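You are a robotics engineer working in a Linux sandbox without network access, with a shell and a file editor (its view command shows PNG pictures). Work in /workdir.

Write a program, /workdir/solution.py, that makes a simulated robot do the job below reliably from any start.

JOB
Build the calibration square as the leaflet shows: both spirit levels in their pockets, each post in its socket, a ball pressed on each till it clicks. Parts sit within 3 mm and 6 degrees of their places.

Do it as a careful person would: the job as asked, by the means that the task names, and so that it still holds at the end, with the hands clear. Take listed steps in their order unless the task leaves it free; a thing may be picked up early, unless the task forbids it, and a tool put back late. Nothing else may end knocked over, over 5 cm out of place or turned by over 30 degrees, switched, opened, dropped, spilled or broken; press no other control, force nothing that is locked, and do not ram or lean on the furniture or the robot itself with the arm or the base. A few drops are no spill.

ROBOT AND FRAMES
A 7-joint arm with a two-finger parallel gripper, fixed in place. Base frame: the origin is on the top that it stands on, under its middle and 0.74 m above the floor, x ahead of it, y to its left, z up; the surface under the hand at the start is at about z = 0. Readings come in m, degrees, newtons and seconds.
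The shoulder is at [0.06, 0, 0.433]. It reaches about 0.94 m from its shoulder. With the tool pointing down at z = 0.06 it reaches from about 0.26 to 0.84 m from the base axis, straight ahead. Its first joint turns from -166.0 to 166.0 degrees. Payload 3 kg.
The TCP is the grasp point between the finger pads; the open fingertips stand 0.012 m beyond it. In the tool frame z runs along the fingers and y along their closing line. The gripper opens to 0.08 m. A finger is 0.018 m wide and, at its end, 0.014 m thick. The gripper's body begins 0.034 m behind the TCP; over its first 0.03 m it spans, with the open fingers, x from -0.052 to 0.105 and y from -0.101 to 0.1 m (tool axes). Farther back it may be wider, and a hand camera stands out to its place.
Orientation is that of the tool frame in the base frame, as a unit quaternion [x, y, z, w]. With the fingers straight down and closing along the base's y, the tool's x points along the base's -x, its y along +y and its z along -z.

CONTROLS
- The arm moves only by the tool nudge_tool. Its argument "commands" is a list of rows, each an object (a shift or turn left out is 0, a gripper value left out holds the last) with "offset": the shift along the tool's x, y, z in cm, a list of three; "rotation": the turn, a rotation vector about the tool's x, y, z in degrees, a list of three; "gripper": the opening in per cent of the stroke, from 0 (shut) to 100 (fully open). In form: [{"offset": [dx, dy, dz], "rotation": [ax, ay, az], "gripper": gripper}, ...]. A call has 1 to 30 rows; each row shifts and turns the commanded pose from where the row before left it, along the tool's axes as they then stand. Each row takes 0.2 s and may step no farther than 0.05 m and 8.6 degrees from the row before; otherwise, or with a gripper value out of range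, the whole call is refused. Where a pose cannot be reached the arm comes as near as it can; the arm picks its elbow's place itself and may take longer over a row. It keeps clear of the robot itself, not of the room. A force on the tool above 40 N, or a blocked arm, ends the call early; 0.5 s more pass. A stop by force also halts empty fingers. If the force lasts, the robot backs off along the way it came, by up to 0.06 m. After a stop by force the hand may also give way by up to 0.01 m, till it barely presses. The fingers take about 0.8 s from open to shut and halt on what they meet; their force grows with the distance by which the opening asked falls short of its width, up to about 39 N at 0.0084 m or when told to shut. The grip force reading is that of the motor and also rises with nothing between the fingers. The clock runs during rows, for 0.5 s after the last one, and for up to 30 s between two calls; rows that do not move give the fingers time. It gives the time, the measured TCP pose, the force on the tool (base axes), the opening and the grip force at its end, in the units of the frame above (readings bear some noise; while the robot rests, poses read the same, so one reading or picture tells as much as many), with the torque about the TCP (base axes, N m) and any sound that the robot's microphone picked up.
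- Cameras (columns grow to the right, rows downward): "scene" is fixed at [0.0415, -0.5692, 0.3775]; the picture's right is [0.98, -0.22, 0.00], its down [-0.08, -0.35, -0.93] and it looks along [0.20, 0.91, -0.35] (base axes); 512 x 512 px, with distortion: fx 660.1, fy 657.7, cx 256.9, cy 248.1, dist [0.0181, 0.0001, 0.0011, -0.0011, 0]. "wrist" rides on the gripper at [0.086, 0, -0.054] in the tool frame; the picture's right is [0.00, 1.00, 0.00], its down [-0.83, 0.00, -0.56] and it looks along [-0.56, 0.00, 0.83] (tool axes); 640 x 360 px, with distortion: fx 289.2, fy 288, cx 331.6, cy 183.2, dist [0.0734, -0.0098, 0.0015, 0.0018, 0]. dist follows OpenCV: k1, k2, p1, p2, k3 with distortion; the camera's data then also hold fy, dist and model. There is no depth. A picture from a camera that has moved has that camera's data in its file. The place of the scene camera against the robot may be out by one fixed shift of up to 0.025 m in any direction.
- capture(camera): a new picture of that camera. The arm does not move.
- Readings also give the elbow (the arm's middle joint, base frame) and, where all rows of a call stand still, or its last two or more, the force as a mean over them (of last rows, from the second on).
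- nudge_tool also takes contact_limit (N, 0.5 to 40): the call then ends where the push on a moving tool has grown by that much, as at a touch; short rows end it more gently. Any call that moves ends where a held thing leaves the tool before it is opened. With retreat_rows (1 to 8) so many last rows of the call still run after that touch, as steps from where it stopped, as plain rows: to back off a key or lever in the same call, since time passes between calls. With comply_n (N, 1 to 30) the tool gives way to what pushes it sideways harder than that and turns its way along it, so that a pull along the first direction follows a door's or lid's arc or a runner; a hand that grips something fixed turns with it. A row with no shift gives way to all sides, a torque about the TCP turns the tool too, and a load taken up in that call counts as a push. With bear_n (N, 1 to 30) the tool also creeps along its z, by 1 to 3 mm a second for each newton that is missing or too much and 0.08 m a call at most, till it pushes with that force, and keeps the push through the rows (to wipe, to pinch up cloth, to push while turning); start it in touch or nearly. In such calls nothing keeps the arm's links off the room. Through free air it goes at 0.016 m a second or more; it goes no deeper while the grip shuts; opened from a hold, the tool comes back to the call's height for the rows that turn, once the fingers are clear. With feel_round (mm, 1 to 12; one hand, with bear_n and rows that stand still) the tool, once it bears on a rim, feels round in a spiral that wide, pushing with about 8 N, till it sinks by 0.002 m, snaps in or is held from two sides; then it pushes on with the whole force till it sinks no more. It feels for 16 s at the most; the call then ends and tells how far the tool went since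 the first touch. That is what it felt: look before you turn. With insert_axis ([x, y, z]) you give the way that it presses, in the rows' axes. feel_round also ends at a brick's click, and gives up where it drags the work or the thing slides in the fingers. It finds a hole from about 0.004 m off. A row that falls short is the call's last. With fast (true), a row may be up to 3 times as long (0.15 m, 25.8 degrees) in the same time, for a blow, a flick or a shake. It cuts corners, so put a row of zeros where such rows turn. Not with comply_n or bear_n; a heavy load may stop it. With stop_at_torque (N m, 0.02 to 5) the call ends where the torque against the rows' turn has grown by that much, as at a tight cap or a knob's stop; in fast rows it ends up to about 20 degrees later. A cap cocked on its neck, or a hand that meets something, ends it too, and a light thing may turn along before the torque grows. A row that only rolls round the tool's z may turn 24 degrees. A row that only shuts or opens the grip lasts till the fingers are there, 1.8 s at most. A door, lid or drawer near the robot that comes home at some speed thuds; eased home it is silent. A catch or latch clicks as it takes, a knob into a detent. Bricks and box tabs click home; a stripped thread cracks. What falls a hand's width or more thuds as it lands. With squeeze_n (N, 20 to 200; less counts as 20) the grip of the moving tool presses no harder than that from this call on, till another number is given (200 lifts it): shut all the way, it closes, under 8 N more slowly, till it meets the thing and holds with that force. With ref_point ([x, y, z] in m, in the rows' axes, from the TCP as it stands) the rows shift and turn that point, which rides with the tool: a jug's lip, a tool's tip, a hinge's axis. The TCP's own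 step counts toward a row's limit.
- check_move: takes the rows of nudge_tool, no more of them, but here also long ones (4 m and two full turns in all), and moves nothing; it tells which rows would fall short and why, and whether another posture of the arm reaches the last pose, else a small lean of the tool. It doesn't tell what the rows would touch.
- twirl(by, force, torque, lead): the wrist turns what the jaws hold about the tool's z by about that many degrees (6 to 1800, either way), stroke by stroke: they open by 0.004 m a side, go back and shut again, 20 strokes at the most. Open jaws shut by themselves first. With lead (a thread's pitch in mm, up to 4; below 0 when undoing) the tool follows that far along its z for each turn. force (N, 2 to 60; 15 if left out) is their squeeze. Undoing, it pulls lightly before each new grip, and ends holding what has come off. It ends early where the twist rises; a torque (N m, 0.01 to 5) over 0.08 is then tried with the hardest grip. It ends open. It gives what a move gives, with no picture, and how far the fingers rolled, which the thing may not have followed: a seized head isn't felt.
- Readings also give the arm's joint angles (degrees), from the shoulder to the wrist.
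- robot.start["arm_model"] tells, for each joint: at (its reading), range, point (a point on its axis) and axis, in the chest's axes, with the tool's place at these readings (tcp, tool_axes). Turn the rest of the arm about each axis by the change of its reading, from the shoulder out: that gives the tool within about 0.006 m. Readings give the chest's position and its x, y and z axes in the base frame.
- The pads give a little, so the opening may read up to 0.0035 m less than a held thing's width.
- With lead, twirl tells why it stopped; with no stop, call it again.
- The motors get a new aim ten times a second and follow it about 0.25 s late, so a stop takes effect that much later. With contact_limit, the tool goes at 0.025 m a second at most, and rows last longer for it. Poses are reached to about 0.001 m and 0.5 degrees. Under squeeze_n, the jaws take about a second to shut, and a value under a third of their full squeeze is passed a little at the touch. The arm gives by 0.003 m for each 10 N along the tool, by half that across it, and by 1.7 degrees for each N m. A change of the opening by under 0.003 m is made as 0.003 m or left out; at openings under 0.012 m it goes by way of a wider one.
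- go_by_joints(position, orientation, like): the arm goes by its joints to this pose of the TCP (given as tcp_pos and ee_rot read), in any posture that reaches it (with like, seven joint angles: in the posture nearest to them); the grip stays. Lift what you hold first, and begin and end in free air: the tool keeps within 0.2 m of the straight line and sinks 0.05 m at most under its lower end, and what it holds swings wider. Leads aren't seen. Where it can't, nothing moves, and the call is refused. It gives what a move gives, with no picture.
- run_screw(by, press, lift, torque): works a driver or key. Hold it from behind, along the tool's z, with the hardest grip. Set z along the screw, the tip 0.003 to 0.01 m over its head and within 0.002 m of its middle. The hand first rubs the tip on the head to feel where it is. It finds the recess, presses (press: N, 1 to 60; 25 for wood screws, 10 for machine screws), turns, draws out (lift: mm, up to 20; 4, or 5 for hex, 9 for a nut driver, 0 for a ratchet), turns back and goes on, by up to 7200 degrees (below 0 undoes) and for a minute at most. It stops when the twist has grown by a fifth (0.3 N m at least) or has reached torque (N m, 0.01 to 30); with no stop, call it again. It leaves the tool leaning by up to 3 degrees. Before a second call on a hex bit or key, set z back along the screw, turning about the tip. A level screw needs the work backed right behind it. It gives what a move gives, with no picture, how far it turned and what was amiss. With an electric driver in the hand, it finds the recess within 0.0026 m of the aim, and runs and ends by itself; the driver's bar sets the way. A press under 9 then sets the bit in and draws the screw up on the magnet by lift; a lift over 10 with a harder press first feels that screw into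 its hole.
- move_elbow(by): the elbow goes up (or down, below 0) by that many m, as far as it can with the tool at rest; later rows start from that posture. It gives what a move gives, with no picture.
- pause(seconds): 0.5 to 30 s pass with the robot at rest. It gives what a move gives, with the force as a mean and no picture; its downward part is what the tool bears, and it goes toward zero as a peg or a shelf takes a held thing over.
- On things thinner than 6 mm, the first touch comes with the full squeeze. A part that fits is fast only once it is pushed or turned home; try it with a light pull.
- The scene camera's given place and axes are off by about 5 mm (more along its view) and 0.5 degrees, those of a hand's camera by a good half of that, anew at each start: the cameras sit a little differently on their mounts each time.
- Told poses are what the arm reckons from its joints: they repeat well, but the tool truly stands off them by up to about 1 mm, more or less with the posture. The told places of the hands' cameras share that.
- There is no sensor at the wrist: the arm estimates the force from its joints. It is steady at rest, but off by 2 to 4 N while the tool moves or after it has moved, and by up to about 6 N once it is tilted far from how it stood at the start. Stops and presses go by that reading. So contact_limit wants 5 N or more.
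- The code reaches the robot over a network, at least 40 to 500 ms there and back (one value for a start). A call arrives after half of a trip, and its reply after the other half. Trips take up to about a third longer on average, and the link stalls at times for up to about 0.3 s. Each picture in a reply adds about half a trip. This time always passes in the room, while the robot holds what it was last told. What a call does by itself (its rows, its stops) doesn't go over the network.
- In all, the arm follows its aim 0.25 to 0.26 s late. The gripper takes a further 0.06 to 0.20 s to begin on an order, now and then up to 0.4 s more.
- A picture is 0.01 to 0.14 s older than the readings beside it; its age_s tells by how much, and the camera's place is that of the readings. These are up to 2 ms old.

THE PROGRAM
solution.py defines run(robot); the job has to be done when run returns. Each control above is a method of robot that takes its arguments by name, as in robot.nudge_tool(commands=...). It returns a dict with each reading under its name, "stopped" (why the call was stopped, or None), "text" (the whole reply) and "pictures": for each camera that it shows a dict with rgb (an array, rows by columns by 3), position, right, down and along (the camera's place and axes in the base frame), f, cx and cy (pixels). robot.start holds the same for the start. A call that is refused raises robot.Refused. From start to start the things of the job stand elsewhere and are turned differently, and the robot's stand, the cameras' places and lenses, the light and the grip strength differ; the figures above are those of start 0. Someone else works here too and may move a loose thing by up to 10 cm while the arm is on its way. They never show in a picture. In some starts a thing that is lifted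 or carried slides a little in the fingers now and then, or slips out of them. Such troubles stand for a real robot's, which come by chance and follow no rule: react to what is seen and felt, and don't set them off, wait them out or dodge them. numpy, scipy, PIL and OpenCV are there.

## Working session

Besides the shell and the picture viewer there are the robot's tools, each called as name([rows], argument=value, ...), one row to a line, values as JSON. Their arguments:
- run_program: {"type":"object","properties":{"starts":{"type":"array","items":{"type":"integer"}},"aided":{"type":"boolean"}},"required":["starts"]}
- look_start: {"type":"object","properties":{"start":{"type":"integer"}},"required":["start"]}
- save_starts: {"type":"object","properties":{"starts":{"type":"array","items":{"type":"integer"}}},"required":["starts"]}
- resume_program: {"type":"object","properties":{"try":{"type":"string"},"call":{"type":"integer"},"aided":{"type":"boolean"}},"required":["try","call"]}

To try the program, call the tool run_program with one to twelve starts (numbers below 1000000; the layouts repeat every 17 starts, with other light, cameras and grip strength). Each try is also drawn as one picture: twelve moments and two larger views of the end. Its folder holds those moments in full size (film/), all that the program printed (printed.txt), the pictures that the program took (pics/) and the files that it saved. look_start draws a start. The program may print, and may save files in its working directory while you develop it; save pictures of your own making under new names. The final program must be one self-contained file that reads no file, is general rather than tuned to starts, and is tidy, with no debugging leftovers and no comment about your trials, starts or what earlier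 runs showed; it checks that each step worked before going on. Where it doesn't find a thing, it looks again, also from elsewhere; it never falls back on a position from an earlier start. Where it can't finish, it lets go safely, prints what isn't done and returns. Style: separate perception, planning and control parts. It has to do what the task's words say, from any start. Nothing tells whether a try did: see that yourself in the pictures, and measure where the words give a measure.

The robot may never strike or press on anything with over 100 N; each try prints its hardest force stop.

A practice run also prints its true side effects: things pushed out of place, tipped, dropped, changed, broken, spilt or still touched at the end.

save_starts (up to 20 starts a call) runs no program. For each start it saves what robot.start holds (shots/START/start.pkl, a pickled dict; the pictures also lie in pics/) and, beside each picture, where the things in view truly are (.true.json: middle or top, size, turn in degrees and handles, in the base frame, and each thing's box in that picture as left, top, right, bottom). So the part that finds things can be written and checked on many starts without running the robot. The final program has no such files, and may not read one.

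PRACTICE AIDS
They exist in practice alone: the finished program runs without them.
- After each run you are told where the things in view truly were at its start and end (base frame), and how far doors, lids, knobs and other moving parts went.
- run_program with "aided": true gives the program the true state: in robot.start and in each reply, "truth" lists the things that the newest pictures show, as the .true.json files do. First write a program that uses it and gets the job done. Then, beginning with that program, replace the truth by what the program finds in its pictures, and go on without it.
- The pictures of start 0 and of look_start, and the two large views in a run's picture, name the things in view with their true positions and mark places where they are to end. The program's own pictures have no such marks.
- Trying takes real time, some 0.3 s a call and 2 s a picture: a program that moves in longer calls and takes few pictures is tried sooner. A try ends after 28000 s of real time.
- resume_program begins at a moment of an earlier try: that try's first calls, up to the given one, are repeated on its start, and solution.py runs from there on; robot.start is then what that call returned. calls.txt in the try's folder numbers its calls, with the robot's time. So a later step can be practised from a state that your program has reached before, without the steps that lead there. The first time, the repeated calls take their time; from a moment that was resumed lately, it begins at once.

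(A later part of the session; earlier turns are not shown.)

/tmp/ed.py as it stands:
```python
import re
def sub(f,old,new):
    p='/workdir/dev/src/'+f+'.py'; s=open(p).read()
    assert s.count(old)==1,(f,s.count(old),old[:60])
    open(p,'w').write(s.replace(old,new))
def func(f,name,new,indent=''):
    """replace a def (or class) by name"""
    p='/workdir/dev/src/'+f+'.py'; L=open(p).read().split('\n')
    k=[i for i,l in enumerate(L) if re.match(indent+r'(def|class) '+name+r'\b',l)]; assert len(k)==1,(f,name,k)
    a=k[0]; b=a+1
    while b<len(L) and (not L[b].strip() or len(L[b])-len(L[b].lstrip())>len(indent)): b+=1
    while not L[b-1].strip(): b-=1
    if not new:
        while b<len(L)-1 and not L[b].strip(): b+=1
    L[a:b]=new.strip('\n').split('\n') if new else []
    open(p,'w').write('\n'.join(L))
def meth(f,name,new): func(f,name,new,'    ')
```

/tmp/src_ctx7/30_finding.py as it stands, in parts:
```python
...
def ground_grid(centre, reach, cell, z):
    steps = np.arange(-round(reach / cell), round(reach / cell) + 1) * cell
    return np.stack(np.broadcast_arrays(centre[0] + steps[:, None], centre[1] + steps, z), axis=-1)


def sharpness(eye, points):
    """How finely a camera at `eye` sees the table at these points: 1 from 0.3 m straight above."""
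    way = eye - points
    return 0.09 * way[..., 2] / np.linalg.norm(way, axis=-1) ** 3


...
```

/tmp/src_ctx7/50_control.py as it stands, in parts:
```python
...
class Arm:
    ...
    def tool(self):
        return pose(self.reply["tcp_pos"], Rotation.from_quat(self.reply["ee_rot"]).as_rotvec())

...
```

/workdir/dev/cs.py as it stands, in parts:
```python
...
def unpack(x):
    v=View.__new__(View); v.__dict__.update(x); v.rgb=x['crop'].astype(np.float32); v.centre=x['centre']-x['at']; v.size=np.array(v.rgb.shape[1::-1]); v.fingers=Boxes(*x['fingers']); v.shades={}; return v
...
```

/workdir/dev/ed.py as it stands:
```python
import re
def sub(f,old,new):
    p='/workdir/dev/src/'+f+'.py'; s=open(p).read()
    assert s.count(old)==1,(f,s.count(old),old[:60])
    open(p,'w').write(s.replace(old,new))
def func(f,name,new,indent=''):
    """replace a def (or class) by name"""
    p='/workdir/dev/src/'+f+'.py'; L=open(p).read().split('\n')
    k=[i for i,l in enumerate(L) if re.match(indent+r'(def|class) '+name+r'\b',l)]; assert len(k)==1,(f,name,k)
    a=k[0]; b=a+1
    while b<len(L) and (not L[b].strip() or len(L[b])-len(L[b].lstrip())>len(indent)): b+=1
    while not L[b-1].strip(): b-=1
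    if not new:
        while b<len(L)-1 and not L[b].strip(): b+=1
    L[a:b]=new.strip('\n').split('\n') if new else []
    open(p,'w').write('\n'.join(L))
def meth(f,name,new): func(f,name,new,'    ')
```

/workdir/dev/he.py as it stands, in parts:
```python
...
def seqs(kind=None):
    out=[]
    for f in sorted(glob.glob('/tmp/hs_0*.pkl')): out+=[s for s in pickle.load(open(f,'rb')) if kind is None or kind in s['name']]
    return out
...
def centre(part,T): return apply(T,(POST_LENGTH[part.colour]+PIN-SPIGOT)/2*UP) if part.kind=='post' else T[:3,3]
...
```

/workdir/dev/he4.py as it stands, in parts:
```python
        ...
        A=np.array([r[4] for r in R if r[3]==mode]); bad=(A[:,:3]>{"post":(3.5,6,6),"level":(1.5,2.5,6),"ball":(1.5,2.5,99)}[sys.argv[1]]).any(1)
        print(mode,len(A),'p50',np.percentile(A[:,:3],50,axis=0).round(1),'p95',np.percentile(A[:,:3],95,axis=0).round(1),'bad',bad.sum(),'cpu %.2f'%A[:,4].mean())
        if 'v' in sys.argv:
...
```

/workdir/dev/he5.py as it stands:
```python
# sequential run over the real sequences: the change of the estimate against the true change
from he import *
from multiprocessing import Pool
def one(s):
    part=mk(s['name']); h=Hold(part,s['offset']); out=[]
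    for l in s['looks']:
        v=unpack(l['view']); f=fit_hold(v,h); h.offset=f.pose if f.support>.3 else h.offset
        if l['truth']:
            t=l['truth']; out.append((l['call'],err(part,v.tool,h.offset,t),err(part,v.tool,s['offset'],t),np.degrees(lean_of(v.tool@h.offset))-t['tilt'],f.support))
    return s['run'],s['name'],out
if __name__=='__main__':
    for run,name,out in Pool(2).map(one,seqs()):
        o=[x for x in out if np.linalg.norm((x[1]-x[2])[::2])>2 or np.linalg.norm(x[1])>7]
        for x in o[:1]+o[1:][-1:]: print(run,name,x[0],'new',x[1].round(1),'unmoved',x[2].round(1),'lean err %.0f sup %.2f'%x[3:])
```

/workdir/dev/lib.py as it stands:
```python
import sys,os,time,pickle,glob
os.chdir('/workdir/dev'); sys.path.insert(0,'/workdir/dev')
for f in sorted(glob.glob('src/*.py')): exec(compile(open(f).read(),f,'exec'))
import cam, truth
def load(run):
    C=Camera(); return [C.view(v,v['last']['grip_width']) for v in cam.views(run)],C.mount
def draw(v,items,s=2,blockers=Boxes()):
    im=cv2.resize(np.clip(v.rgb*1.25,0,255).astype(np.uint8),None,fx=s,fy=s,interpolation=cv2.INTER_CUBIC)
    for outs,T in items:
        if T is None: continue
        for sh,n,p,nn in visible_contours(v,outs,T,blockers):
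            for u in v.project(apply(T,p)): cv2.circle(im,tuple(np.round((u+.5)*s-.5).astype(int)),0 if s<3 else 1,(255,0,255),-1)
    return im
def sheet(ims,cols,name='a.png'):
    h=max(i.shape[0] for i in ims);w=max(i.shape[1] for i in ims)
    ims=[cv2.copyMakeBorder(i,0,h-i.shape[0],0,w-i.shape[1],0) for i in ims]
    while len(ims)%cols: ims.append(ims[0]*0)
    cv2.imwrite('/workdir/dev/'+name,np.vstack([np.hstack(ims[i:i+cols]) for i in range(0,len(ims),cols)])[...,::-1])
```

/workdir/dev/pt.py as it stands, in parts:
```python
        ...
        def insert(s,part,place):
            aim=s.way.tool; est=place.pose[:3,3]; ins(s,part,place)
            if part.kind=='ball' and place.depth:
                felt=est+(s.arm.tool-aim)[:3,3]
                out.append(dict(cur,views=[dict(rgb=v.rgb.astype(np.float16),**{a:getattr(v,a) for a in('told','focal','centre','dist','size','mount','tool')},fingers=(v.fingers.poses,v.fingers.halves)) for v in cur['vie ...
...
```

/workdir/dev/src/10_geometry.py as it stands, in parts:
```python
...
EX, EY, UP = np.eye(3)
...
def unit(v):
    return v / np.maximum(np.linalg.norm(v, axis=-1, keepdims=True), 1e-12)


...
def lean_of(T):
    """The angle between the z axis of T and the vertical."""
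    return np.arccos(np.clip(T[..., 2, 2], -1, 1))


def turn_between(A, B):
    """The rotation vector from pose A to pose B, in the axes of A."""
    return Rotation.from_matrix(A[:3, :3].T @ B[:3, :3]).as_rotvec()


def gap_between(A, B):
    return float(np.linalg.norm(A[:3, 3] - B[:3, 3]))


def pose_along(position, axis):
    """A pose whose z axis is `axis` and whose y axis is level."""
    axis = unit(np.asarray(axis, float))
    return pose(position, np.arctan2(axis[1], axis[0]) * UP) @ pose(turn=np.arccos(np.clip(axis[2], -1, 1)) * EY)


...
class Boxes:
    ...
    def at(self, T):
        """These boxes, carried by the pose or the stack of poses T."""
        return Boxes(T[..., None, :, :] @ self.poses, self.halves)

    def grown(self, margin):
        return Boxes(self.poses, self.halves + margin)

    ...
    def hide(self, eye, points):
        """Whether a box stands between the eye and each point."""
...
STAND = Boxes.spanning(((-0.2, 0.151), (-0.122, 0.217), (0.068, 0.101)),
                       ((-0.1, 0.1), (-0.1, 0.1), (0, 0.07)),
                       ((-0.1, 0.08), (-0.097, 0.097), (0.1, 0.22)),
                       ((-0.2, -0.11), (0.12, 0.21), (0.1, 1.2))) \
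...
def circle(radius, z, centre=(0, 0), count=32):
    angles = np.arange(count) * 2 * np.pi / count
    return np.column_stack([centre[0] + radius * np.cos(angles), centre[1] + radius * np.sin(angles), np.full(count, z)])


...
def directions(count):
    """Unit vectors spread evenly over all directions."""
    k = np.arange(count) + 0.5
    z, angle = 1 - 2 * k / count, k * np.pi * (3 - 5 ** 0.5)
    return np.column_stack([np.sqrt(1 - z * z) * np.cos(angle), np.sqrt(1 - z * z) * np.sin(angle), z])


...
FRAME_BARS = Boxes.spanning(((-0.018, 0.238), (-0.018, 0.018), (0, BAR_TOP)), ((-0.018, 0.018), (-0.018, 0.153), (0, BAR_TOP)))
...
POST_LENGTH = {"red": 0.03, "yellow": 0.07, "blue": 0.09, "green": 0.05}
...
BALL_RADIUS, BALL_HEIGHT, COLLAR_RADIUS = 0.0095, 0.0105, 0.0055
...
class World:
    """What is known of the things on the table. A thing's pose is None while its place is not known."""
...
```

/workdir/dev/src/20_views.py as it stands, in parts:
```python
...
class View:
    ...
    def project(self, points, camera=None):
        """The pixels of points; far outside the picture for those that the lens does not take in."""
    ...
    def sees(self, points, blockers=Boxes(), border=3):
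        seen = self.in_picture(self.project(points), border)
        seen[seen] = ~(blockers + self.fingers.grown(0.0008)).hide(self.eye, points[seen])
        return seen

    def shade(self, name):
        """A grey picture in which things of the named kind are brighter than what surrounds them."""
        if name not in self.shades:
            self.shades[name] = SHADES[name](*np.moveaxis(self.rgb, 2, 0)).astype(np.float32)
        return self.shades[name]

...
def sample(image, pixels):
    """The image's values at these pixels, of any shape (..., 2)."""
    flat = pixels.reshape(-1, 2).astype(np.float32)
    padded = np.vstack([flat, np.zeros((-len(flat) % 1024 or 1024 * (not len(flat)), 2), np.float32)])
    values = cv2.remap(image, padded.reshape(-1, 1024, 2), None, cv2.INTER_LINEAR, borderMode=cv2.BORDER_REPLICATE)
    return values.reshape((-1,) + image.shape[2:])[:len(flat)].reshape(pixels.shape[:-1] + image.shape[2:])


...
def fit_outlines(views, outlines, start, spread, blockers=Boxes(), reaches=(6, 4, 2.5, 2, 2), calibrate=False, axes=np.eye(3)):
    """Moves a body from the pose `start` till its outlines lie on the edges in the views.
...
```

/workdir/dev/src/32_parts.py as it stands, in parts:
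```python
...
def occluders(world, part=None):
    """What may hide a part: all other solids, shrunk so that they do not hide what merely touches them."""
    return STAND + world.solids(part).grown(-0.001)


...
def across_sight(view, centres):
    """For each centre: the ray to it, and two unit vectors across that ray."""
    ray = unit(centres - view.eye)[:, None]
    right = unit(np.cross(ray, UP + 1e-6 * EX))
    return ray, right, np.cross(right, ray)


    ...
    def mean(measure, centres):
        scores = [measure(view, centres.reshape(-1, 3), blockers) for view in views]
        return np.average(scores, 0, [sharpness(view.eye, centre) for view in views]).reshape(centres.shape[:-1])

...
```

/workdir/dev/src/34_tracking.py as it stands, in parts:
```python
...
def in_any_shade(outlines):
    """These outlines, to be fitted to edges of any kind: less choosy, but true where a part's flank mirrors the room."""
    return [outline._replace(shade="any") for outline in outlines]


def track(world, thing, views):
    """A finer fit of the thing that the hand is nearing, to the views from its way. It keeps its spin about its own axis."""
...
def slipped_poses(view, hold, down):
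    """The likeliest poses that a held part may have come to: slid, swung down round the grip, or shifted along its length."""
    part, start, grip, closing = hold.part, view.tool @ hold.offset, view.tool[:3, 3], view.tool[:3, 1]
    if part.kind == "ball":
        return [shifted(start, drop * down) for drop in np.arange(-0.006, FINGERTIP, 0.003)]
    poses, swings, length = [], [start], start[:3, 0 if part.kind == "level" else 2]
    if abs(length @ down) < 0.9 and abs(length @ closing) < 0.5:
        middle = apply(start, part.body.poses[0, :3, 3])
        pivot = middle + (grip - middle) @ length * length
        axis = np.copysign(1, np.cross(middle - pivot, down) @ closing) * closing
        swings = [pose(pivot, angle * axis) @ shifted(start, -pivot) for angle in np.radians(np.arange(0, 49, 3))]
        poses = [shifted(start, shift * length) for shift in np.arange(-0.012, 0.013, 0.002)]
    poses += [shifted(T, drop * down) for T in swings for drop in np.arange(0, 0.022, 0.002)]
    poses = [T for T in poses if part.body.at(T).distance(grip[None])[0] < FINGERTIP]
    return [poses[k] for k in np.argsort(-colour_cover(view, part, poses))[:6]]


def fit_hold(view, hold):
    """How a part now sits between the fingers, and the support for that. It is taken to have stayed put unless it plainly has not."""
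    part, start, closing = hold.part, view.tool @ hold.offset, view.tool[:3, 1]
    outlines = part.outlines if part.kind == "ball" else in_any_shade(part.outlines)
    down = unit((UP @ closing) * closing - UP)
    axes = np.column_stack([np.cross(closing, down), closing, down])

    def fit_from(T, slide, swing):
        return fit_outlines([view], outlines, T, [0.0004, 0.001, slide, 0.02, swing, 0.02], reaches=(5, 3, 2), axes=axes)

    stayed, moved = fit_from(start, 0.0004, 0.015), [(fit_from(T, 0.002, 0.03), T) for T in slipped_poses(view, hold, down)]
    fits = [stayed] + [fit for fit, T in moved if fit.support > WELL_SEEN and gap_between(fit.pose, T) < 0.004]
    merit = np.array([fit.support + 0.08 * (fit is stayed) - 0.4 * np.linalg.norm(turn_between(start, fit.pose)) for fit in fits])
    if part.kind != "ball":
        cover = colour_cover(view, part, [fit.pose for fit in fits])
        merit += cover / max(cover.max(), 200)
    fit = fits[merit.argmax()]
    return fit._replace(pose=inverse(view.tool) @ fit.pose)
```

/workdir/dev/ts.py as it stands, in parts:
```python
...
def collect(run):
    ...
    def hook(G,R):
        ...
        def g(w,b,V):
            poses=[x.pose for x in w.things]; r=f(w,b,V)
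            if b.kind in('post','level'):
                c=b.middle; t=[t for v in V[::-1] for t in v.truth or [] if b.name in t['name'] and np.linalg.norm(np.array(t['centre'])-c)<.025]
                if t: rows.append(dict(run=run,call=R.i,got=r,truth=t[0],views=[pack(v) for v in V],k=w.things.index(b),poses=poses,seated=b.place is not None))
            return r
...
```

View /workdir/dev/a.png

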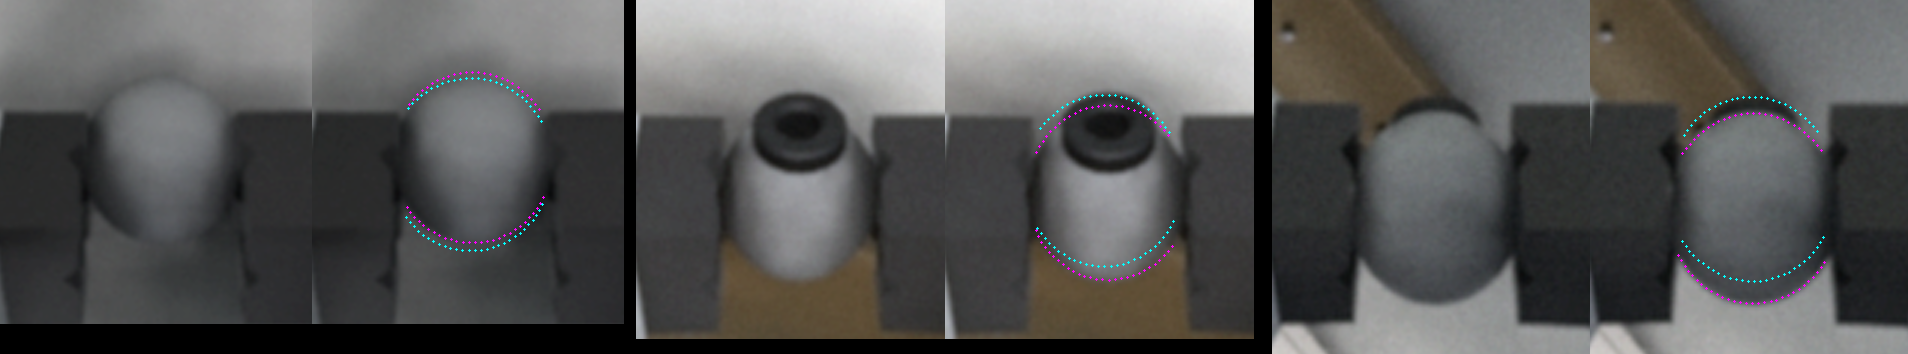

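```bash
cd /workdir/dev; sed -i 's/gap_between(fit.pose, T) < 0.004/gap_between(fit.pose, T) < 0.0025/' src/34_tracking.py
export OMP_NUM_THREADS=1; for k in ball post level; do python he4.py $k 1; done; python he5.py | grep "start38\|start35 gr\|start5 yel\|start2 gr\|start40\|start51"| cut -c1-120; ls /tmp/ts_*
```

```text
still 257 p50 [0.1 0.1 0.5] p95 [0.3 0.4 1.3] bad 0 cpu 0.12
slid 257 p50 [0.6 0.6 1.1] p95 [1.9 2.5 2.8] bad 39 cpu 0.12
still 300 p50 [0.2 0.1 0.6] p95 [0.6 0.5 1.4] bad 0 cpu 0.15
slid 300 p50 [1.1 1.4 1. ] p95 [4.  6.3 4. ] bad 33 cpu 0.14
still 170 p50 [0.1 0.1 0.4] p95 [0.5 0.6 1.3] bad 1 cpu 0.12
slid 170 p50 [0.8 1.  0.9] p95 [ 3.4  6.4 15. ] bad 54 cpu 0.13
020_start35 green post 573 new [-0.4  2.   0.1] unmoved [  7.    1.7 -20.3] lean err -1 sup 0.96
020_start35 green post 595 new [ 0.2 -0.8  0.5] unmoved [  7.8  -1.1 -20.1] lean err -0 sup 0.88
020_start38 ball 204 new [ 2.  -1.  -1.7] unmoved [ 1.1 -1.  -3.5] lean err -1 sup 0.93
020_start38 ball 327 new [-5.4 -0.7  6.5] unmoved [ 2.  -0.9 -1.6] lean err -8 sup 0.64
020_start40 spirit level 82 new [ 0.3  1.6 -0.7] unmoved [-4.5  1.8 -3.6] lean err 0 sup 1.00
020_start40 spirit level 90 new [ 0.3  1.2 -0.4] unmoved [-4.   1.1 -3.4] lean err 4 sup 0.95
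021_start5 yellow post 136 new [-1.8  0.4  1. ] unmoved [ -5.8  -0.1 -13.3] lean err 1 sup 0.97
021_start5 yellow post 144 new [-0.4  0.3 -0.3] unmoved [ -5.7  -0.4 -14.9] lean err -0 sup 0.92
022_start51 spirit level 83 new [ 1.  -0.3 -2.8] unmoved [-3.7  0.2 -4.7] lean err 1 sup 0.91
022_start51 spirit level 92 new [ 1.   0.4 -2.1] unmoved [-3.8  1.  -5.7] lean err 1 sup 0.83
023_start2 green post 239 new [-0.6 -0.1  1. ] unmoved [  3.4  -0.5 -14.5] lean err -2 sup 0.80
023_start2 green post 253 new [-2.2 -0.5  0.7] unmoved [  1.8  -1.  -14.7] lean err 0 sup 0.87
023_start5 yellow post 258 new [-3.2  0.6  7.5] unmoved [-7.2 -0.1 -6.9] lean err 1 sup 0.91
023_start5 yellow post 348 new [-4.2  1.3  7.2] unmoved [-8.7  0.5 -4.8] lean err 4 sup 0.77
023_start5 yellow post 371 new [-8.1  0.3  7.7] unmoved [-8.2  0.1  7.8] lean err 1 sup 0.93
023_start5 yellow post 384 new [-7.2  1.4  7.9] unmoved [-7.7  1.2  8.3] lean err -0 sup 0.98
/tmp/ts_020_start35.pkl
/tmp/ts_020_start38.pkl
/tmp/ts_021_start35.pkl
/tmp/ts_023_start35.pkl
/tmp/ts_023_start5.pkl
```

```bash
cd /workdir/dev; cat > /tmp/q.py <<'EOF'
import sys; sys.path.insert(0,'/workdir/dev')
from he5 import *
for s in seqs('ball'):
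    if s['run']=='020_start38' and any(l['call']==327 for l in s['looks']):
        print((s['offset'][:3,3]*1e3).round(1))
        for x in one(s)[2]: print(x[0],x[1].round(1),round(x[4],2))
EOF
OMP_NUM_THREADS=1 python /tmp/q.py
```

```text
[ 2.2 -0.5  7.1]
317 [ 1.1 -1.4 -0.8] 1.0
322 [ 1.2 -0.6 -0.9] 1.0
325 [ 1.6 -0.9  0.3] 0.84
327 [-5.4 -0.7  6.5] 0.64
```

```bash
cd /workdir/dev; export OMP_NUM_THREADS=1; python - <<'EOF'
from ed import *
sub('34_tracking',' and gap_between(fit.pose, T) < 0.0025]',']')
sub('34_tracking','[(fit_from(T, 0.002, 0.03), T) for T','[fit_from(T, 0.002, 0.03) for T')
sub('34_tracking','for fit, T in moved if','for fit in moved if')
sub('34_tracking','''    merit = np.array([fit.support + 0.08 * (fit is stayed) - 0.4 * np.linalg.norm(turn_between(start, fit.pose)) for fit in fits])
''','''    strain = [6 * gap_between(start, fit.pose) + 0.2 * np.linalg.norm(turn_between(start, fit.pose)) for fit in fits]
    merit = np.array([fit.support + 0.07 * (fit is stayed) for fit in fits]) - strain
''')
EOF
for k in ball post level; do python he4.py $k 1; done; python he5.py | cut -c1-120 | awk '{k=$1$2$3; if(k!=p)print; p=k}'
```

```text
still 257 p50 [0.1 0.1 0.5] p95 [0.3 0.4 1.4] bad 1 cpu 0.12
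slid 257 p50 [0.6 0.6 1.1] p95 [1.9 2.5 2.8] bad 39 cpu 0.12
still 300 p50 [0.2 0.1 0.6] p95 [0.6 0.5 1.4] bad 0 cpu 0.15
slid 300 p50 [1.  1.3 1. ] p95 [3.9 8.4 4. ] bad 38 cpu 0.14
still 170 p50 [0.1 0.1 0.4] p95 [0.5 0.6 1.3] bad 1 cpu 0.12
slid 170 p50 [0.8 1.  0.9] p95 [ 3.3  5.6 15.6] bad 56 cpu 0.12
020_start0 spirit level 71 new [-0.3  0.8 -0.3] unmoved [-0.6  1.5 -3.1] lean err 1 sup 0.89
020_start15 ball 235 new [-2.3  0.3 -2.6] unmoved [-2.4  0.1 -0.2] lean err 1 sup 0.94
020_start2 spirit level 280 new [ 1.   0.7 -2.4] unmoved [-0.8  0.5 -1.2] lean err 88 sup 0.98
020_start35 green post 573 new [-0.4  2.   0.1] unmoved [  7.    1.7 -20.3] lean err -1 sup 0.96
020_start38 ball 204 new [ 2.  -1.  -1.7] unmoved [ 1.1 -1.  -3.5] lean err -1 sup 0.93
020_start38 ball 327 new [-5.4 -0.7  6.5] unmoved [ 2.  -0.9 -1.6] lean err -8 sup 0.64
020_start40 spirit level 82 new [ 0.3  1.6 -0.7] unmoved [-4.5  1.8 -3.6] lean err 0 sup 1.00
020_start5 red post 104 new [0.2 0.8 0.4] unmoved [ 0.5  0.5 -2.3] lean err 0 sup 0.91
020_start5 green post 227 new [ 0.5  0.3 -1. ] unmoved [ 1.2  0.9 -4.4] lean err 0 sup 0.84
021_start35 ball 226 new [ 0.9  1.2 -2. ] unmoved [-0.3  1.  -3.6] lean err 0 sup 0.83
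021_start43 ball 307 new [ 1.  -0.  -1.8] unmoved [ 2.2 -0.3 -5.9] lean err 54 sup 0.84
021_start43 ball 309 new [ 0.1 -0.2 -1.1] unmoved [ 1.4 -0.6 -5.2] lean err 56 sup 0.82
021_start5 yellow post 136 new [-1.8  0.4  1. ] unmoved [ -5.8  -0.1 -13.3] lean err 1 sup 0.97
022_start47 ball 333 new [ 0.2 -0.8 -2.6] unmoved [ 0.1 -1.1 -5.1] lean err 0 sup 0.93
022_start47 ball 338 new [ 0.4  0.  -2.2] unmoved [ 0.4 -0.4 -4.9] lean err -3 sup 0.88
022_start50 spirit level 85 new [ 0.8 -0.8 -2.1] unmoved [ 2.4 -0.5 -3.2] lean err -35 sup 0.97
022_start51 spirit level 83 new [ 1.  -0.3 -2.8] unmoved [-3.7  0.2 -4.7] lean err 1 sup 0.91
023_start2 green post 239 new [-0.2 -0.   0.7] unmoved [  3.4  -0.5 -14.5] lean err -1 sup 0.80
023_start35 ball 369 new [ 1.3 -0.3 -3.2] unmoved [-0.  -0.7 -0.4] lean err 1 sup 0.71
023_start35 ball 385 new [ 1.4 -0.4 -2.2] unmoved [ 0.7 -0.9 -0.3] lean err 0 sup 0.79
023_start35 ball 466 new [ 0.3  1.4 -1.2] unmoved [0.4 0.9 5.7] lean err -50 sup 0.65
023_start35 ball 504 new [ 0.4  1.3 -0.5] unmoved [1.3 1.  6.4] lean err -51 sup 0.67
023_start42 yellow post 134 new [-3.8 -1.1  1.2] unmoved [-1.5 -0.9 -1.4] lean err -0 sup 0.96
023_start43 red post 105 new [ 0.1  0.1 -0.2] unmoved [ 0.5  0.  -2.2] lean err 0 sup 0.90
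023_start5 yellow post 258 new [-3.9  0.7  2.2] unmoved [-7.2 -0.1 -6.9] lean err 1 sup 0.85
```

```bash
cd /workdir/dev; export OMP_NUM_THREADS=1; sed -i 's/np.arange(-0.006, FINGERTIP, 0.003)/np.arange(-0.006, 0.007, 0.003)/' src/34_tracking.py; python /tmp/q.py; cat > te.py <<'EOF'
# evaluates track() variants on the collected calls
from he import *
from multiprocessing import Pool
if os.path.exists('new_track.py'): exec(open('new_track.py').read())
def world_of(r):
    w=World()
    for t,p in zip(w.things,r['poses']): t.pose=p
    return w,w.things[r['k']]
def one(r):
    w,p=world_of(r); V=[unpack(x) for x in r['views']]; out=[]
    for fn in FNS:
        f=fn(w,p,V); out.append(np.append((centre(p,f.pose)-r['truth']['centre'])*1e3,f.support))
    eye=V[-1].eye; ray=unit(centre(p,f.pose)-eye); right=V[-1].tool[:3,1]
    return r['run'],p.name,r['call'],r['seated'],len(V),np.array([[o[:3]@ray,o[:3]@right,o[:3]@np.cross(ray,right),o[2],o[3]] for o in out])
if __name__=='__main__':
    rows=sum((pickle.load(open(f,'rb')) for f in sorted(glob.glob('/tmp/ts_0*.pkl'))),[])
    R=Pool(2).map(one,rows); pickle.dump(R,open('/tmp/te.pkl','wb'))
    for name in ['level']+list(POST_LENGTH):
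        for seated in(False,True):
          for n in(1,3):
            A=np.array([r[5] for r in R if name in r[1] and r[3]==seated and r[4]==n])
            if len(A):
                print(name,'seated' if seated else 'loose',n,len(A),' | '.join('med %s sd %s sup5 %.2f'%(np.median(A[:,k,:4],0).round(1),np.percentile(np.abs(A[:,k,:4]-np.median(A[:,k,:4],0)),95,axis=0).round(1),np.percentile(A[:,k,4],5)) for k in range(len(FNS))))
EOF
cat > new_track.py <<'EOF'
def track2(world, thing, views):
    start, blockers = thing.pose, occluders(world, thing)
    flat = thing not in world.parts or (thing.kind == "level" and np.abs(start[2, 1:3]).max() > 0.999)
    turns = [0, 0, 0.05] if flat else [0.015, 0.015, 0] if lean_of(start) < np.radians(8) else [0.03, 0.03, 0.05]
    rough = fit_outlines(views, thing.outlines[:1], start, [0.003, 0.003, 0.001] + turns, blockers, (7, 4, 2.5))
    fine = fit_outlines(views, in_any_shade(thing.outlines), rough.pose, [0.003, 0.003, 0.001] + turns, blockers, (2.5, 2))
    return rough._replace(pose=fine.pose)
FNS=[track,track2]
EOF
sleep 420; ls /tmp/ts_*|wc -l
```

```text
[ 2.2 -0.5  7.1]
317 [ 1.1 -1.4 -0.8] 1.0
322 [ 1.2 -0.6 -0.9] 1.0
325 [ 1.6 -0.9  0.3] 0.84
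327 [-0.8 -0.6  0.8] 0.58
17
```

```bash
cd /workdir/dev; export OMP_NUM_THREADS=1; cat > ce.py <<'EOF'
# collar evaluation
from cs import *
from multiprocessing import Pool
if os.path.exists('new_collar.py'): exec(open('new_collar.py').read())
def rows(): return sum((pickle.load(open(f,'rb')) for f in sorted(glob.glob('/tmp/cs_0*.pkl'))),[])
def world_of(r):
    w=World()
    for t,p in zip(w.things,r['poses']): t.pose=p
    return w,w.things[r['k']]
def crops(r,k=160):
    out=[]
    for x in r['views'][:4]:
        v=unpack(x); u=v.project(r['T'][:3,3]); s=290*.02/np.linalg.norm(v.eye-r['T'][:3,3]); M=np.array([[k/2/s,0,k/2-u[0]*k/2/s],[0,k/2/s,k/2-u[1]*k/2/s]])
        out.append(cv2.warpAffine(np.clip(v.rgb*1.3,0,255).astype(np.uint8),M,(k,k),flags=cv2.INTER_CUBIC))
    im=np.hstack(out+[out[0]*0]*(4-len(out))); cv2.putText(im,'%s:%d t%d'%(r['run'],r['call'],r['truth']['tilt']),(2,12),0,.45,(255,0,0),1); return im
if __name__=='__main__':
    R=rows(); top=[r for r in R if r['truth']['tilt']>45]; print(len(R),len(top))
    got=lambda r:np.degrees(lean_of(r['got']))
    miss=[r for r in top if got(r)<45]; false=[r for r in R if r['truth']['tilt']<=45 and got(r)>45]
    print('missed',len(miss),'false',len(false),'wrong lean',sum(abs(got(r)-r['truth']['tilt'])>25 for r in top if got(r)>45)); print(top[0]['truth'])
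    sheet([crops(r,120) for r in (miss[::max(1,len(miss)//27)][:27]+false[:6])],3)
EOF
python ce.py
```

```text
0 0
missed 0 false 0 wrong lean 0Traceback (most recent call last):
  File "/workdir/dev/ce.py", line 20, in <module>
    print('missed',len(miss),'false',len(false),'wrong lean',sum(abs(got(r)-r['truth']['tilt'])>25 for r in top if got(r)>45)); print(top[0]['truth'])
                                                                                                                                      ~~~^^^
IndexError: list index out of range
```

View /workdir/dev/a.png

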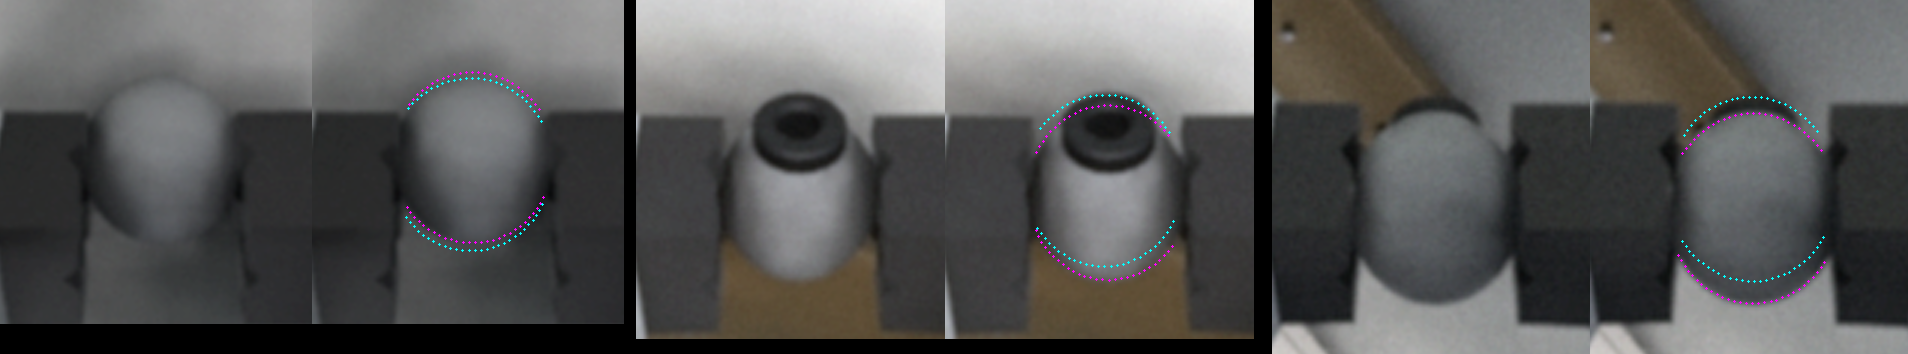

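```bash
cd /workdir/dev; python - <<'EOF'
import pickle
S=pickle.load(open('/tmp/hs_023_start35.pkl','rb'))
print([s['looks'][0]['truth'] for s in S][-3:])
EOF
cat /tmp/ts.log; ls /tmp/ts_*|wc -l
```

```text
[{'name': 'marker ball', 'centre': [0.496, 0.314, 0.055], 'size': [0.019, 0.019, 0.02], 'yaw': 49.0, 'tilt': 65, 'foot_top_z': [0.039, 0.071]}, {'name': 'marker ball', 'centre': [0.528, 0.288, 0.055], 'size': [0.019, 0.019, 0.02], 'yaw': -33.0, 'tilt': 64, 'foot_top_z': [0.039, 0.07]}, {'name': 'marker ball', 'centre': [0.498, 0.31, 0.055], 'size': [0.019, 0.019, 0.02], 'yaw': -23.0, 'tilt': 63, 'foot_top_z': [0.04, 0.071]}]
19
```

```bash
cd /workdir/dev; ls -la /tmp/cs_* /tmp/ts_* | head -50 | awk '{print $5,$9}' | tr '\n' ' '; python - <<'EOF'
import pickle
L=pickle.load(open('/workdir/runs/023_start35/log.pkl','rb'))
for i,(m,k,r) in enumerate(L):
    if m=='capture' and i>200: print(i,[(t['name'],t['centre']) for t in r['truth'] if 'ball' in t['name']]); break
EOF
```

```text
0 /tmp/ts_016_start2.pkl 0 /tmp/ts_018_start9.pkl 0 /tmp/ts_019_start15.pkl 0 /tmp/ts_020_start35.pkl 0 /tmp/ts_020_start38.pkl 0 /tmp/ts_021_start35.pkl 0 /tmp/ts_021_start42.pkl 0 /tmp/ts_022_start46.pkl 0 /tmp/ts_022_start47.pkl 0 /tmp/ts_022_start48.pkl 0 /tmp/ts_022_start49.pkl 0 /tmp/ts_023_start16.pkl 0 /tmp/ts_023_start2.pkl 0 /tmp/ts_023_start35.pkl 0 /tmp/ts_023_start38.pkl 0 /tmp/ts_023_start42.pkl 0 /tmp/ts_023_start43.pkl 0 /tmp/ts_023_start44.pkl 0 /tmp/ts_023_start5.pkl 202 [('marker ball', [0.766, 0.309, 0.022]), ('marker ball', [0.799, 0.18, 0.01]), ('marker ball', [0.542, 0.325, 0.01]), ('marker ball', [0.618, 0.134, 0.01]), ('ball board', [0.679, 0.313, 0.009])]ls: cannot access '/tmp/cs_*': No such file or directory
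```

```bash
cd /workdir/dev; pkill -f ts.py; rm /tmp/ts_*; sed -i 's/got=r,truth=t\[0\],views=\[pack/got=tuple(r),truth=t[0],views=[pack/' ts.py; export OMP_NUM_THREADS=1; timeout 570 python ts.py 023_start35 023_start5 021_start35 020_start35 2>&1 | tail -3; ls -la /tmp/cs_* /tmp/ts_*
```

```text
[(48, 27, 13), (51, 37, 20), (30, 27, 8), (87, 103, 4)]
-rw-r--r-- 1 agent agent 12452656 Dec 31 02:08 /tmp/cs_020_start35.pkl
-rw-r--r-- 1 agent agent  4892013 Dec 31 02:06 /tmp/cs_021_start35.pkl
-rw-r--r-- 1 agent agent  5544010 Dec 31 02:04 /tmp/cs_023_start35.pkl
-rw-r--r-- 1 agent agent  5925741 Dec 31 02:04 /tmp/cs_023_start5.pkl
-rw-r--r-- 1 agent agent 13171878 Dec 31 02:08 /tmp/ts_020_start35.pkl
-rw-r--r-- 1 agent agent  4694057 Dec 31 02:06 /tmp/ts_021_start35.pkl
-rw-r--r-- 1 agent agent  7508887 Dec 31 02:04 /tmp/ts_023_start35.pkl
-rw-r--r-- 1 agent agent  7524842 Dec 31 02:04 /tmp/ts_023_start5.pkl
```

```bash
cd /workdir/dev; export OMP_NUM_THREADS=1; python ce.py; nohup python ts.py 020_start38 021_start42 016_start2 018_start9 019_start15 023_start42 023_start16 023_start2 023_start38 023_start43 023_start44 022_start46 022_start47 022_start48 022_start49 022_start50 022_start51 022_start52 022_start53 020_start15 021_start43 020_start5 > /tmp/ts.log 2>&1 &
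```

```text
194 45
missed 18 false 0 wrong lean 0
{'name': 'marker ball', 'centre': [0.593, 0.222, 0.01], 'size': [0.019, 0.019, 0.02], 'yaw': 130.0, 'tilt': 117, 'foot_top_z': [-0.007, 0.026]}
```

View /workdir/dev/a.png

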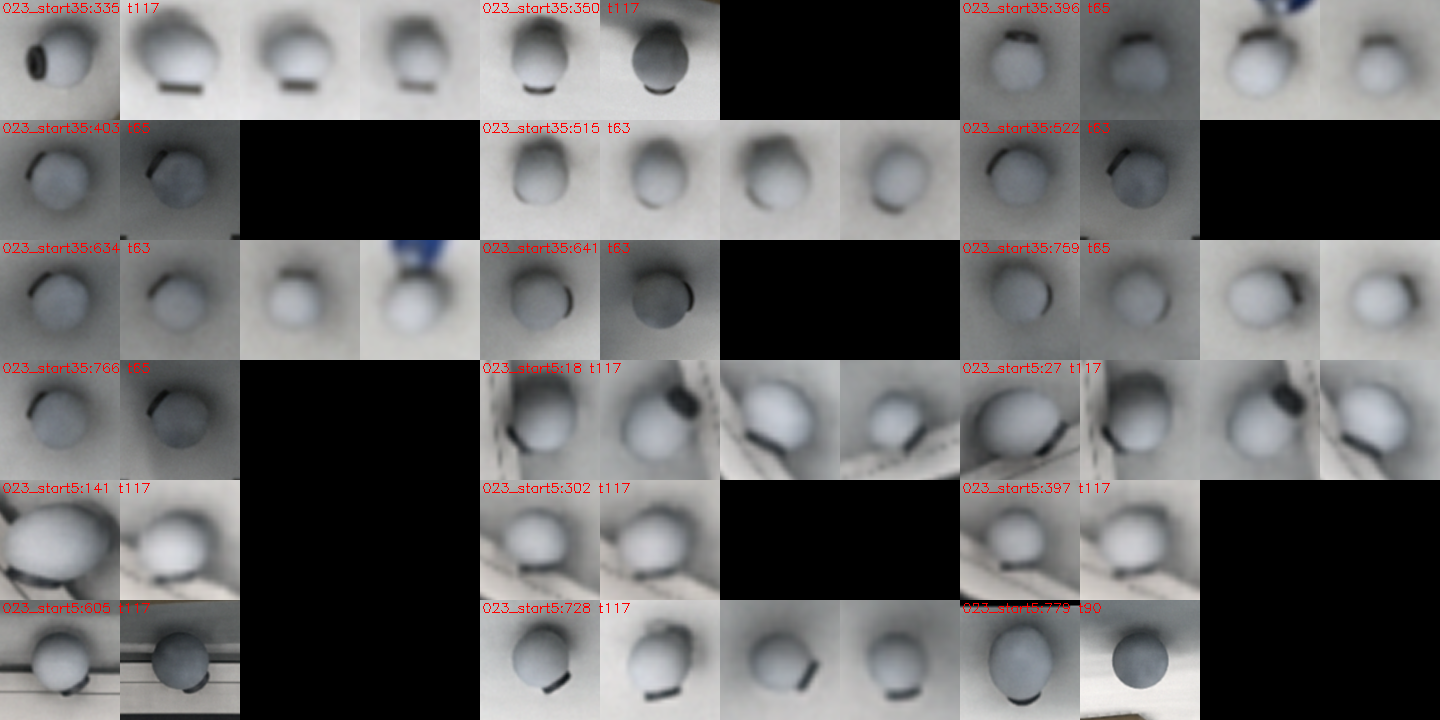

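```bash
cd /workdir/dev; export OMP_NUM_THREADS=1; cat > new_collar.py <<'EOF'
from scipy.ndimage import gaussian_filter
E=lambda k,d: float(os.environ.get(k,d))
def collar_scores(world, ball, views, centre):
    """matched filter version"""
    blockers, axes, cell = occluders(world, ball), directions(500).astype(np.float32), 0.0006
    u, v = np.moveaxis(ground_grid((0, 0), 0.017, cell, 0), 2, 0)[:2]
    dark_things, scores = STAND + FRAME_BARS.at(world.frame.pose), []
    for view in views:
        ray, right, above = (x[0, 0] for x in across_sight(view, centre[None]))
        q = (u[..., None] * right + v[..., None] * above).astype(np.float32)
        r2 = (u * u + v * v).astype(np.float32)
        qa, ra = np.einsum('ijk,hk->hij', q, axes), (axes @ ray).astype(np.float32)[:, None, None] + 1e-6
        ends = ((-BALL_HEIGHT - qa) / ra, (-0.0077 - qa) / ra)
        half = np.sqrt(np.maximum((qa * ra) ** 2 - (1 - ra * ra) * (r2 - qa * qa - COLLAR_RADIUS ** 2), 0))
        enter = np.maximum(np.minimum(*ends), (qa * ra - half) / (1 - ra * ra))
        leave = np.minimum(np.maximum(*ends), (qa * ra + half) / (1 - ra * ra))
        cover = (enter < np.minimum(leave, np.where(r2 < BALL_RADIUS ** 2, -np.sqrt(np.abs(BALL_RADIUS ** 2 - r2)), 1))).astype(np.float32)
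        flat = (centre + q).reshape(-1, 3)
        shown = view.sees(flat, blockers).reshape(u.shape) & ((r2 < BALL_RADIUS ** 2) | ~(dark_things + view.fingers).grown(0.001).hide(view.eye, flat + 0.05 * ray).reshape(u.shape))
        pixel = np.linalg.norm(view.eye - centre) / view.focal[0]
        light = sample(view.shade("light"), view.project(centre + q))
        base = cv2.morphologyEx(light, cv2.MORPH_CLOSE, cv2.getStructuringElement(cv2.MORPH_ELLIPSE, (int(E('K',11)),) * 2))
        usual = np.percentile(light[r2 < 0.008 ** 2], 70)
        dark = np.maximum(1 - light / np.maximum(base, 1), np.clip(E('A',.6) - light / usual, 0, 1) * 2.5).clip(0, .7)
        tol = E('TOL',.0006)
        dark = gaussian_filter(dark, tol / cell)
        c = 0.6 * gaussian_filter(cover, (0, *2 * [np.hypot(tol, E('PX',1.2) * pixel) / cell]))
        scores.append((shown * c * (dark - E('D0',.04) - E('H',.4) * c)).sum((1, 2)) * (cell / 0.001) ** 2)
    return axes, np.average(scores, 0, [sharpness(view.eye, centre) for view in views])
EOF
cat > ce2.py <<'EOF'
from ce import *
def one(r):
    w,b=world_of(r); V=[unpack(x) for x in r['views']]; t0=time.process_time()
    axes,s=collar_scores(w,b,V,r['T'][:3,3]); lean=np.degrees(np.arccos(axes[:,2])); ly=lean>60
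    return s[ly].max()-max(0,s[lean<35].max()),lean[ly][s[ly].argmax()],time.process_time()-t0
if __name__=='__main__':
    R=rows(); R=[r for i,r in enumerate(R) if r['truth']['tilt']>45 or i%int(E('EV',2))==0]; A=np.array(Pool(2).map(one,R)); t=np.array([r['truth']['tilt'] for r in R]); top=t>45
    print(len(R),'top',top.sum(),'S top pct',np.percentile(A[top,0],[0,5,10,20,50]).round(2),'upright',np.percentile(A[~top,0],[50,90,98,99,100]).round(2),'lean err p50,90',np.percentile(np.abs(A[top,1]-t[top]),[50,90]).round(),'cpu %.2f'%A[:,2].mean())
    if 'v' in sys.argv:
        o=np.argsort(A[:,0]); lo=[k for k in o if top[k]][:15]; hi=[k for k in o[::-1] if not top[k]][:15]; ims=[]
        for k in lo+hi: im=crops(R[k],120); cv2.putText(im,'%.2f'%A[k,0],(2,112),0,.5,(255,0,0),1); ims.append(im)
        sheet(ims,3)
EOF
python ce2.py v
```

```text
119 top 45 S top pct [-1.29 -0.41 -0.11  0.24  3.38] upright [-0.36  0.58  1.02  1.04  1.04] lean err p50,90 [ 3. 11.] cpu 0.23
```

View /workdir/dev/a.png

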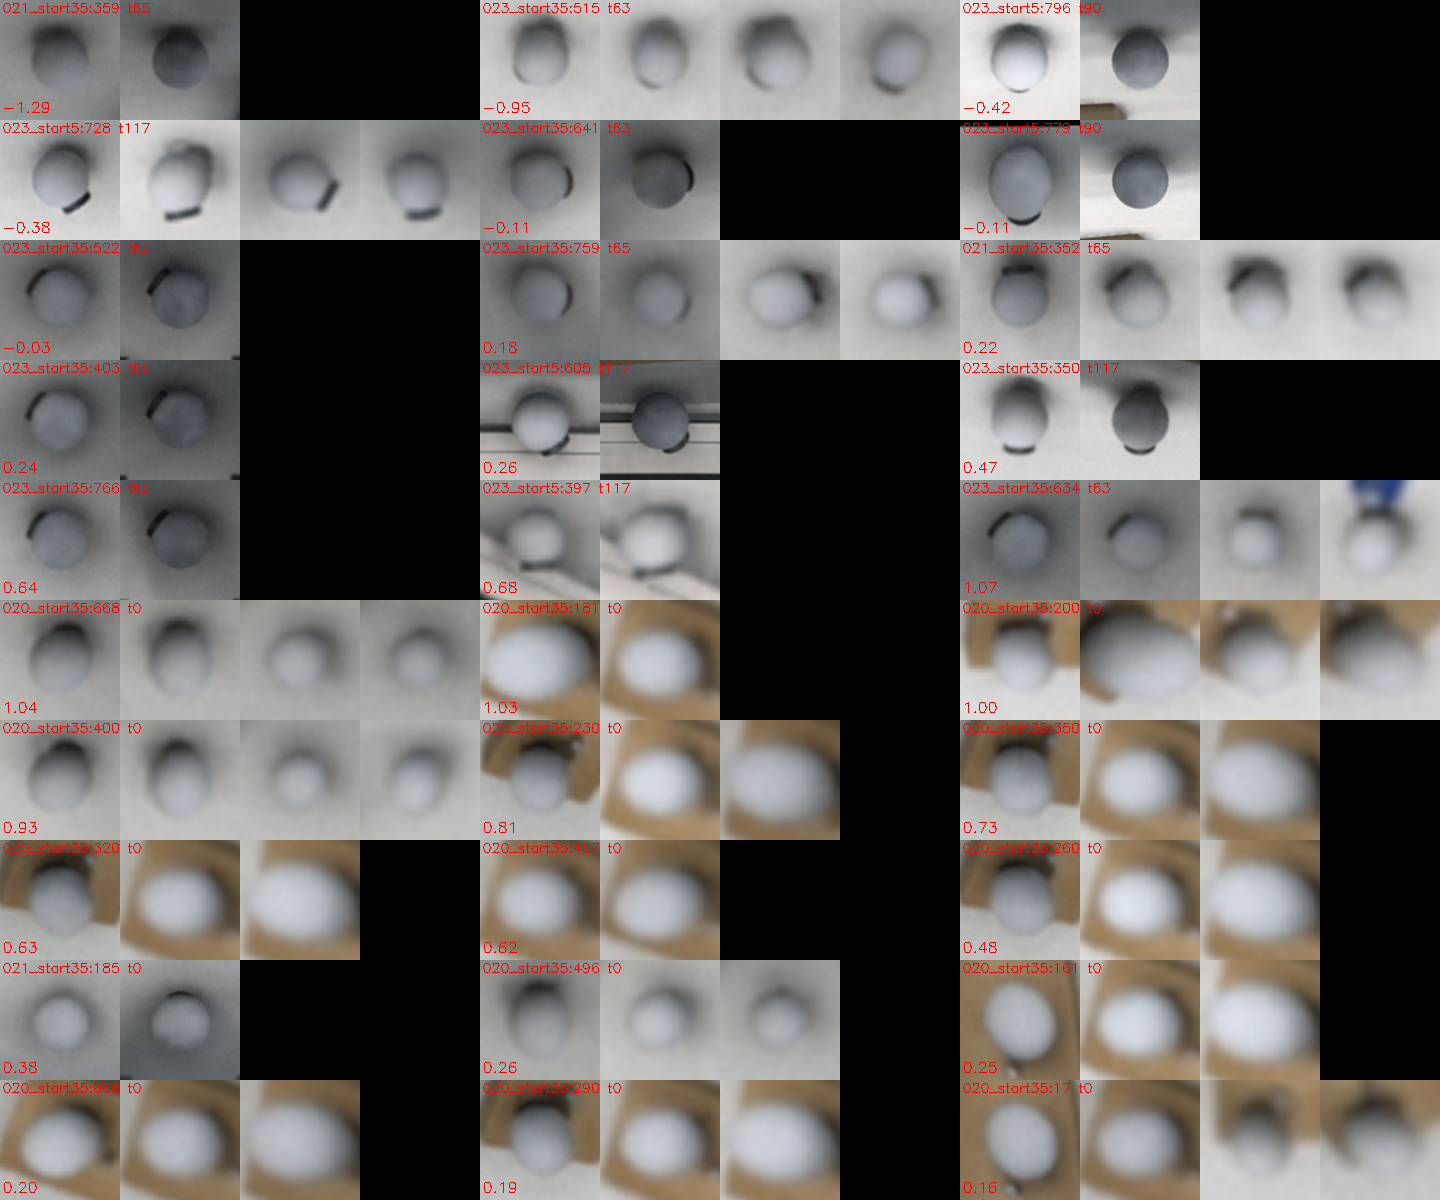

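```bash
cd /workdir/dev; export OMP_NUM_THREADS=1; cat > new_collar.py <<'EOF'
from scipy.ndimage import uniform_filter1d
E=lambda k,d: float(os.environ.get(k,d))
def collar_face(view, centre, poses, blockers, dark_things):
    collar = np.vstack([circle(0.0025, -BALL_HEIGHT, count=6), circle(0.0043, -BALL_HEIGHT, count=12), circle(0.0052, -0.0092, count=18)])
    facing = np.vstack([np.tile(-UP, (18, 1)), circle(1.0, 0, count=18)])
    points, normals = (vectors @ np.swapaxes(poses[:, :3, :3], 1, 2) for vectors in (collar, facing))
    ray = unit(centre - view.eye)
    off_ball = np.linalg.norm(np.cross(points, ray), axis=2) > BALL_RADIUS + 0.0004
    flat = (centre + points).reshape(-1, 3)
    before_dark = (dark_things + view.fingers).grown(0.001).hide(view.eye, flat + 0.05 * ray).reshape(off_ball.shape)
    shown = view.sees(flat, blockers).reshape(off_ball.shape) & np.where(off_ball, ~before_dark, points @ ray < 0)
    usual = np.percentile(sample(view.shade("light"), view.project(centre + 0.008 * directions(40))), 70)
    light, brown = (sample(view.shade(shade), view.project(centre + points)) for shade in ("light", "wood"))
    blackness = np.clip((0.45 - (light + 2 * np.maximum(brown, 0)) / usual) / 0.15, -1, 1)
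    return (shown * ~off_ball * blackness * np.maximum(-normals @ ray, 0)).sum(1), (shown * off_ball * np.maximum(blackness,0) * np.maximum(-normals @ ray, 0)).sum(1)

def collar_rim(view, centre, poses, blockers, dark_things):
    ray, right, above = (x[0, 0] for x in across_sight(view, centre[None]))
    ring = circle(1.0, 0, count=72)
    outward = ring[:, :1] * right + ring[:, 1:2] * above
    pixel = np.linalg.norm(view.eye - centre) / view.focal[0]
    width = max(E('W',.0025), E('WP',3) * pixel)
    radii = np.arange(E('R0',.0085), E('R1',.0121), 0.0005)
    inner, on, outer = (uniform_filter1d(sample(view.shade("light"), view.project(centre + (radii[:, None, None] + step) * outward)), int(E('N',7)), mode="wrap") for step in (-width, 0, width))
    ridge = (1 - on / np.maximum(np.minimum(inner, outer), 1)).max(0)
    beyond = centre + 0.0135 * outward
    shown = view.sees(beyond, blockers) & ~(dark_things + view.fingers).grown(0.001).hide(view.eye, beyond + 0.05 * ray)
    evidence = shown * np.clip(ridge / E('T',.12) - 1, -E('NEG',.5), E('POS',2))
    ends = -poses[:, :3, 2]
    side = np.round(np.arctan2(ends @ above, ends @ right) * 72 / (2 * np.pi)).astype(int) % 72
    return evidence[side] * np.interp(np.degrees(np.arccos(-ends @ ray)), (45, 75, 135, 152), (0, 1, 1, 0))

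POSES=np.array([pose_along((0,0,0), axis) for axis in directions(900)])
def collar_scores(world, ball, views, centre):
    blockers, dark_things = occluders(world, ball), STAND + FRAME_BARS.at(world.frame.pose)
    scores=[]
    for view in views:
        a,b=collar_face(view, centre, POSES, blockers, dark_things)
        scores.append(a+E('B',1)*b+E('C',2)*collar_rim(view, centre, POSES, blockers, dark_things))
    return POSES[:,:3,2], np.average(scores, 0, [sharpness(view.eye, centre) for view in views])
EOF
ls /tmp/cs_* | wc -l; python ce2.py v
```

```text
4
119 top 45 S top pct [-4.1  -0.83 -0.49  0.97  3.49] upright [-1.26  0.1   0.89  1.19  1.39] lean err p50,90 [ 4. 14.] cpu 0.75
```

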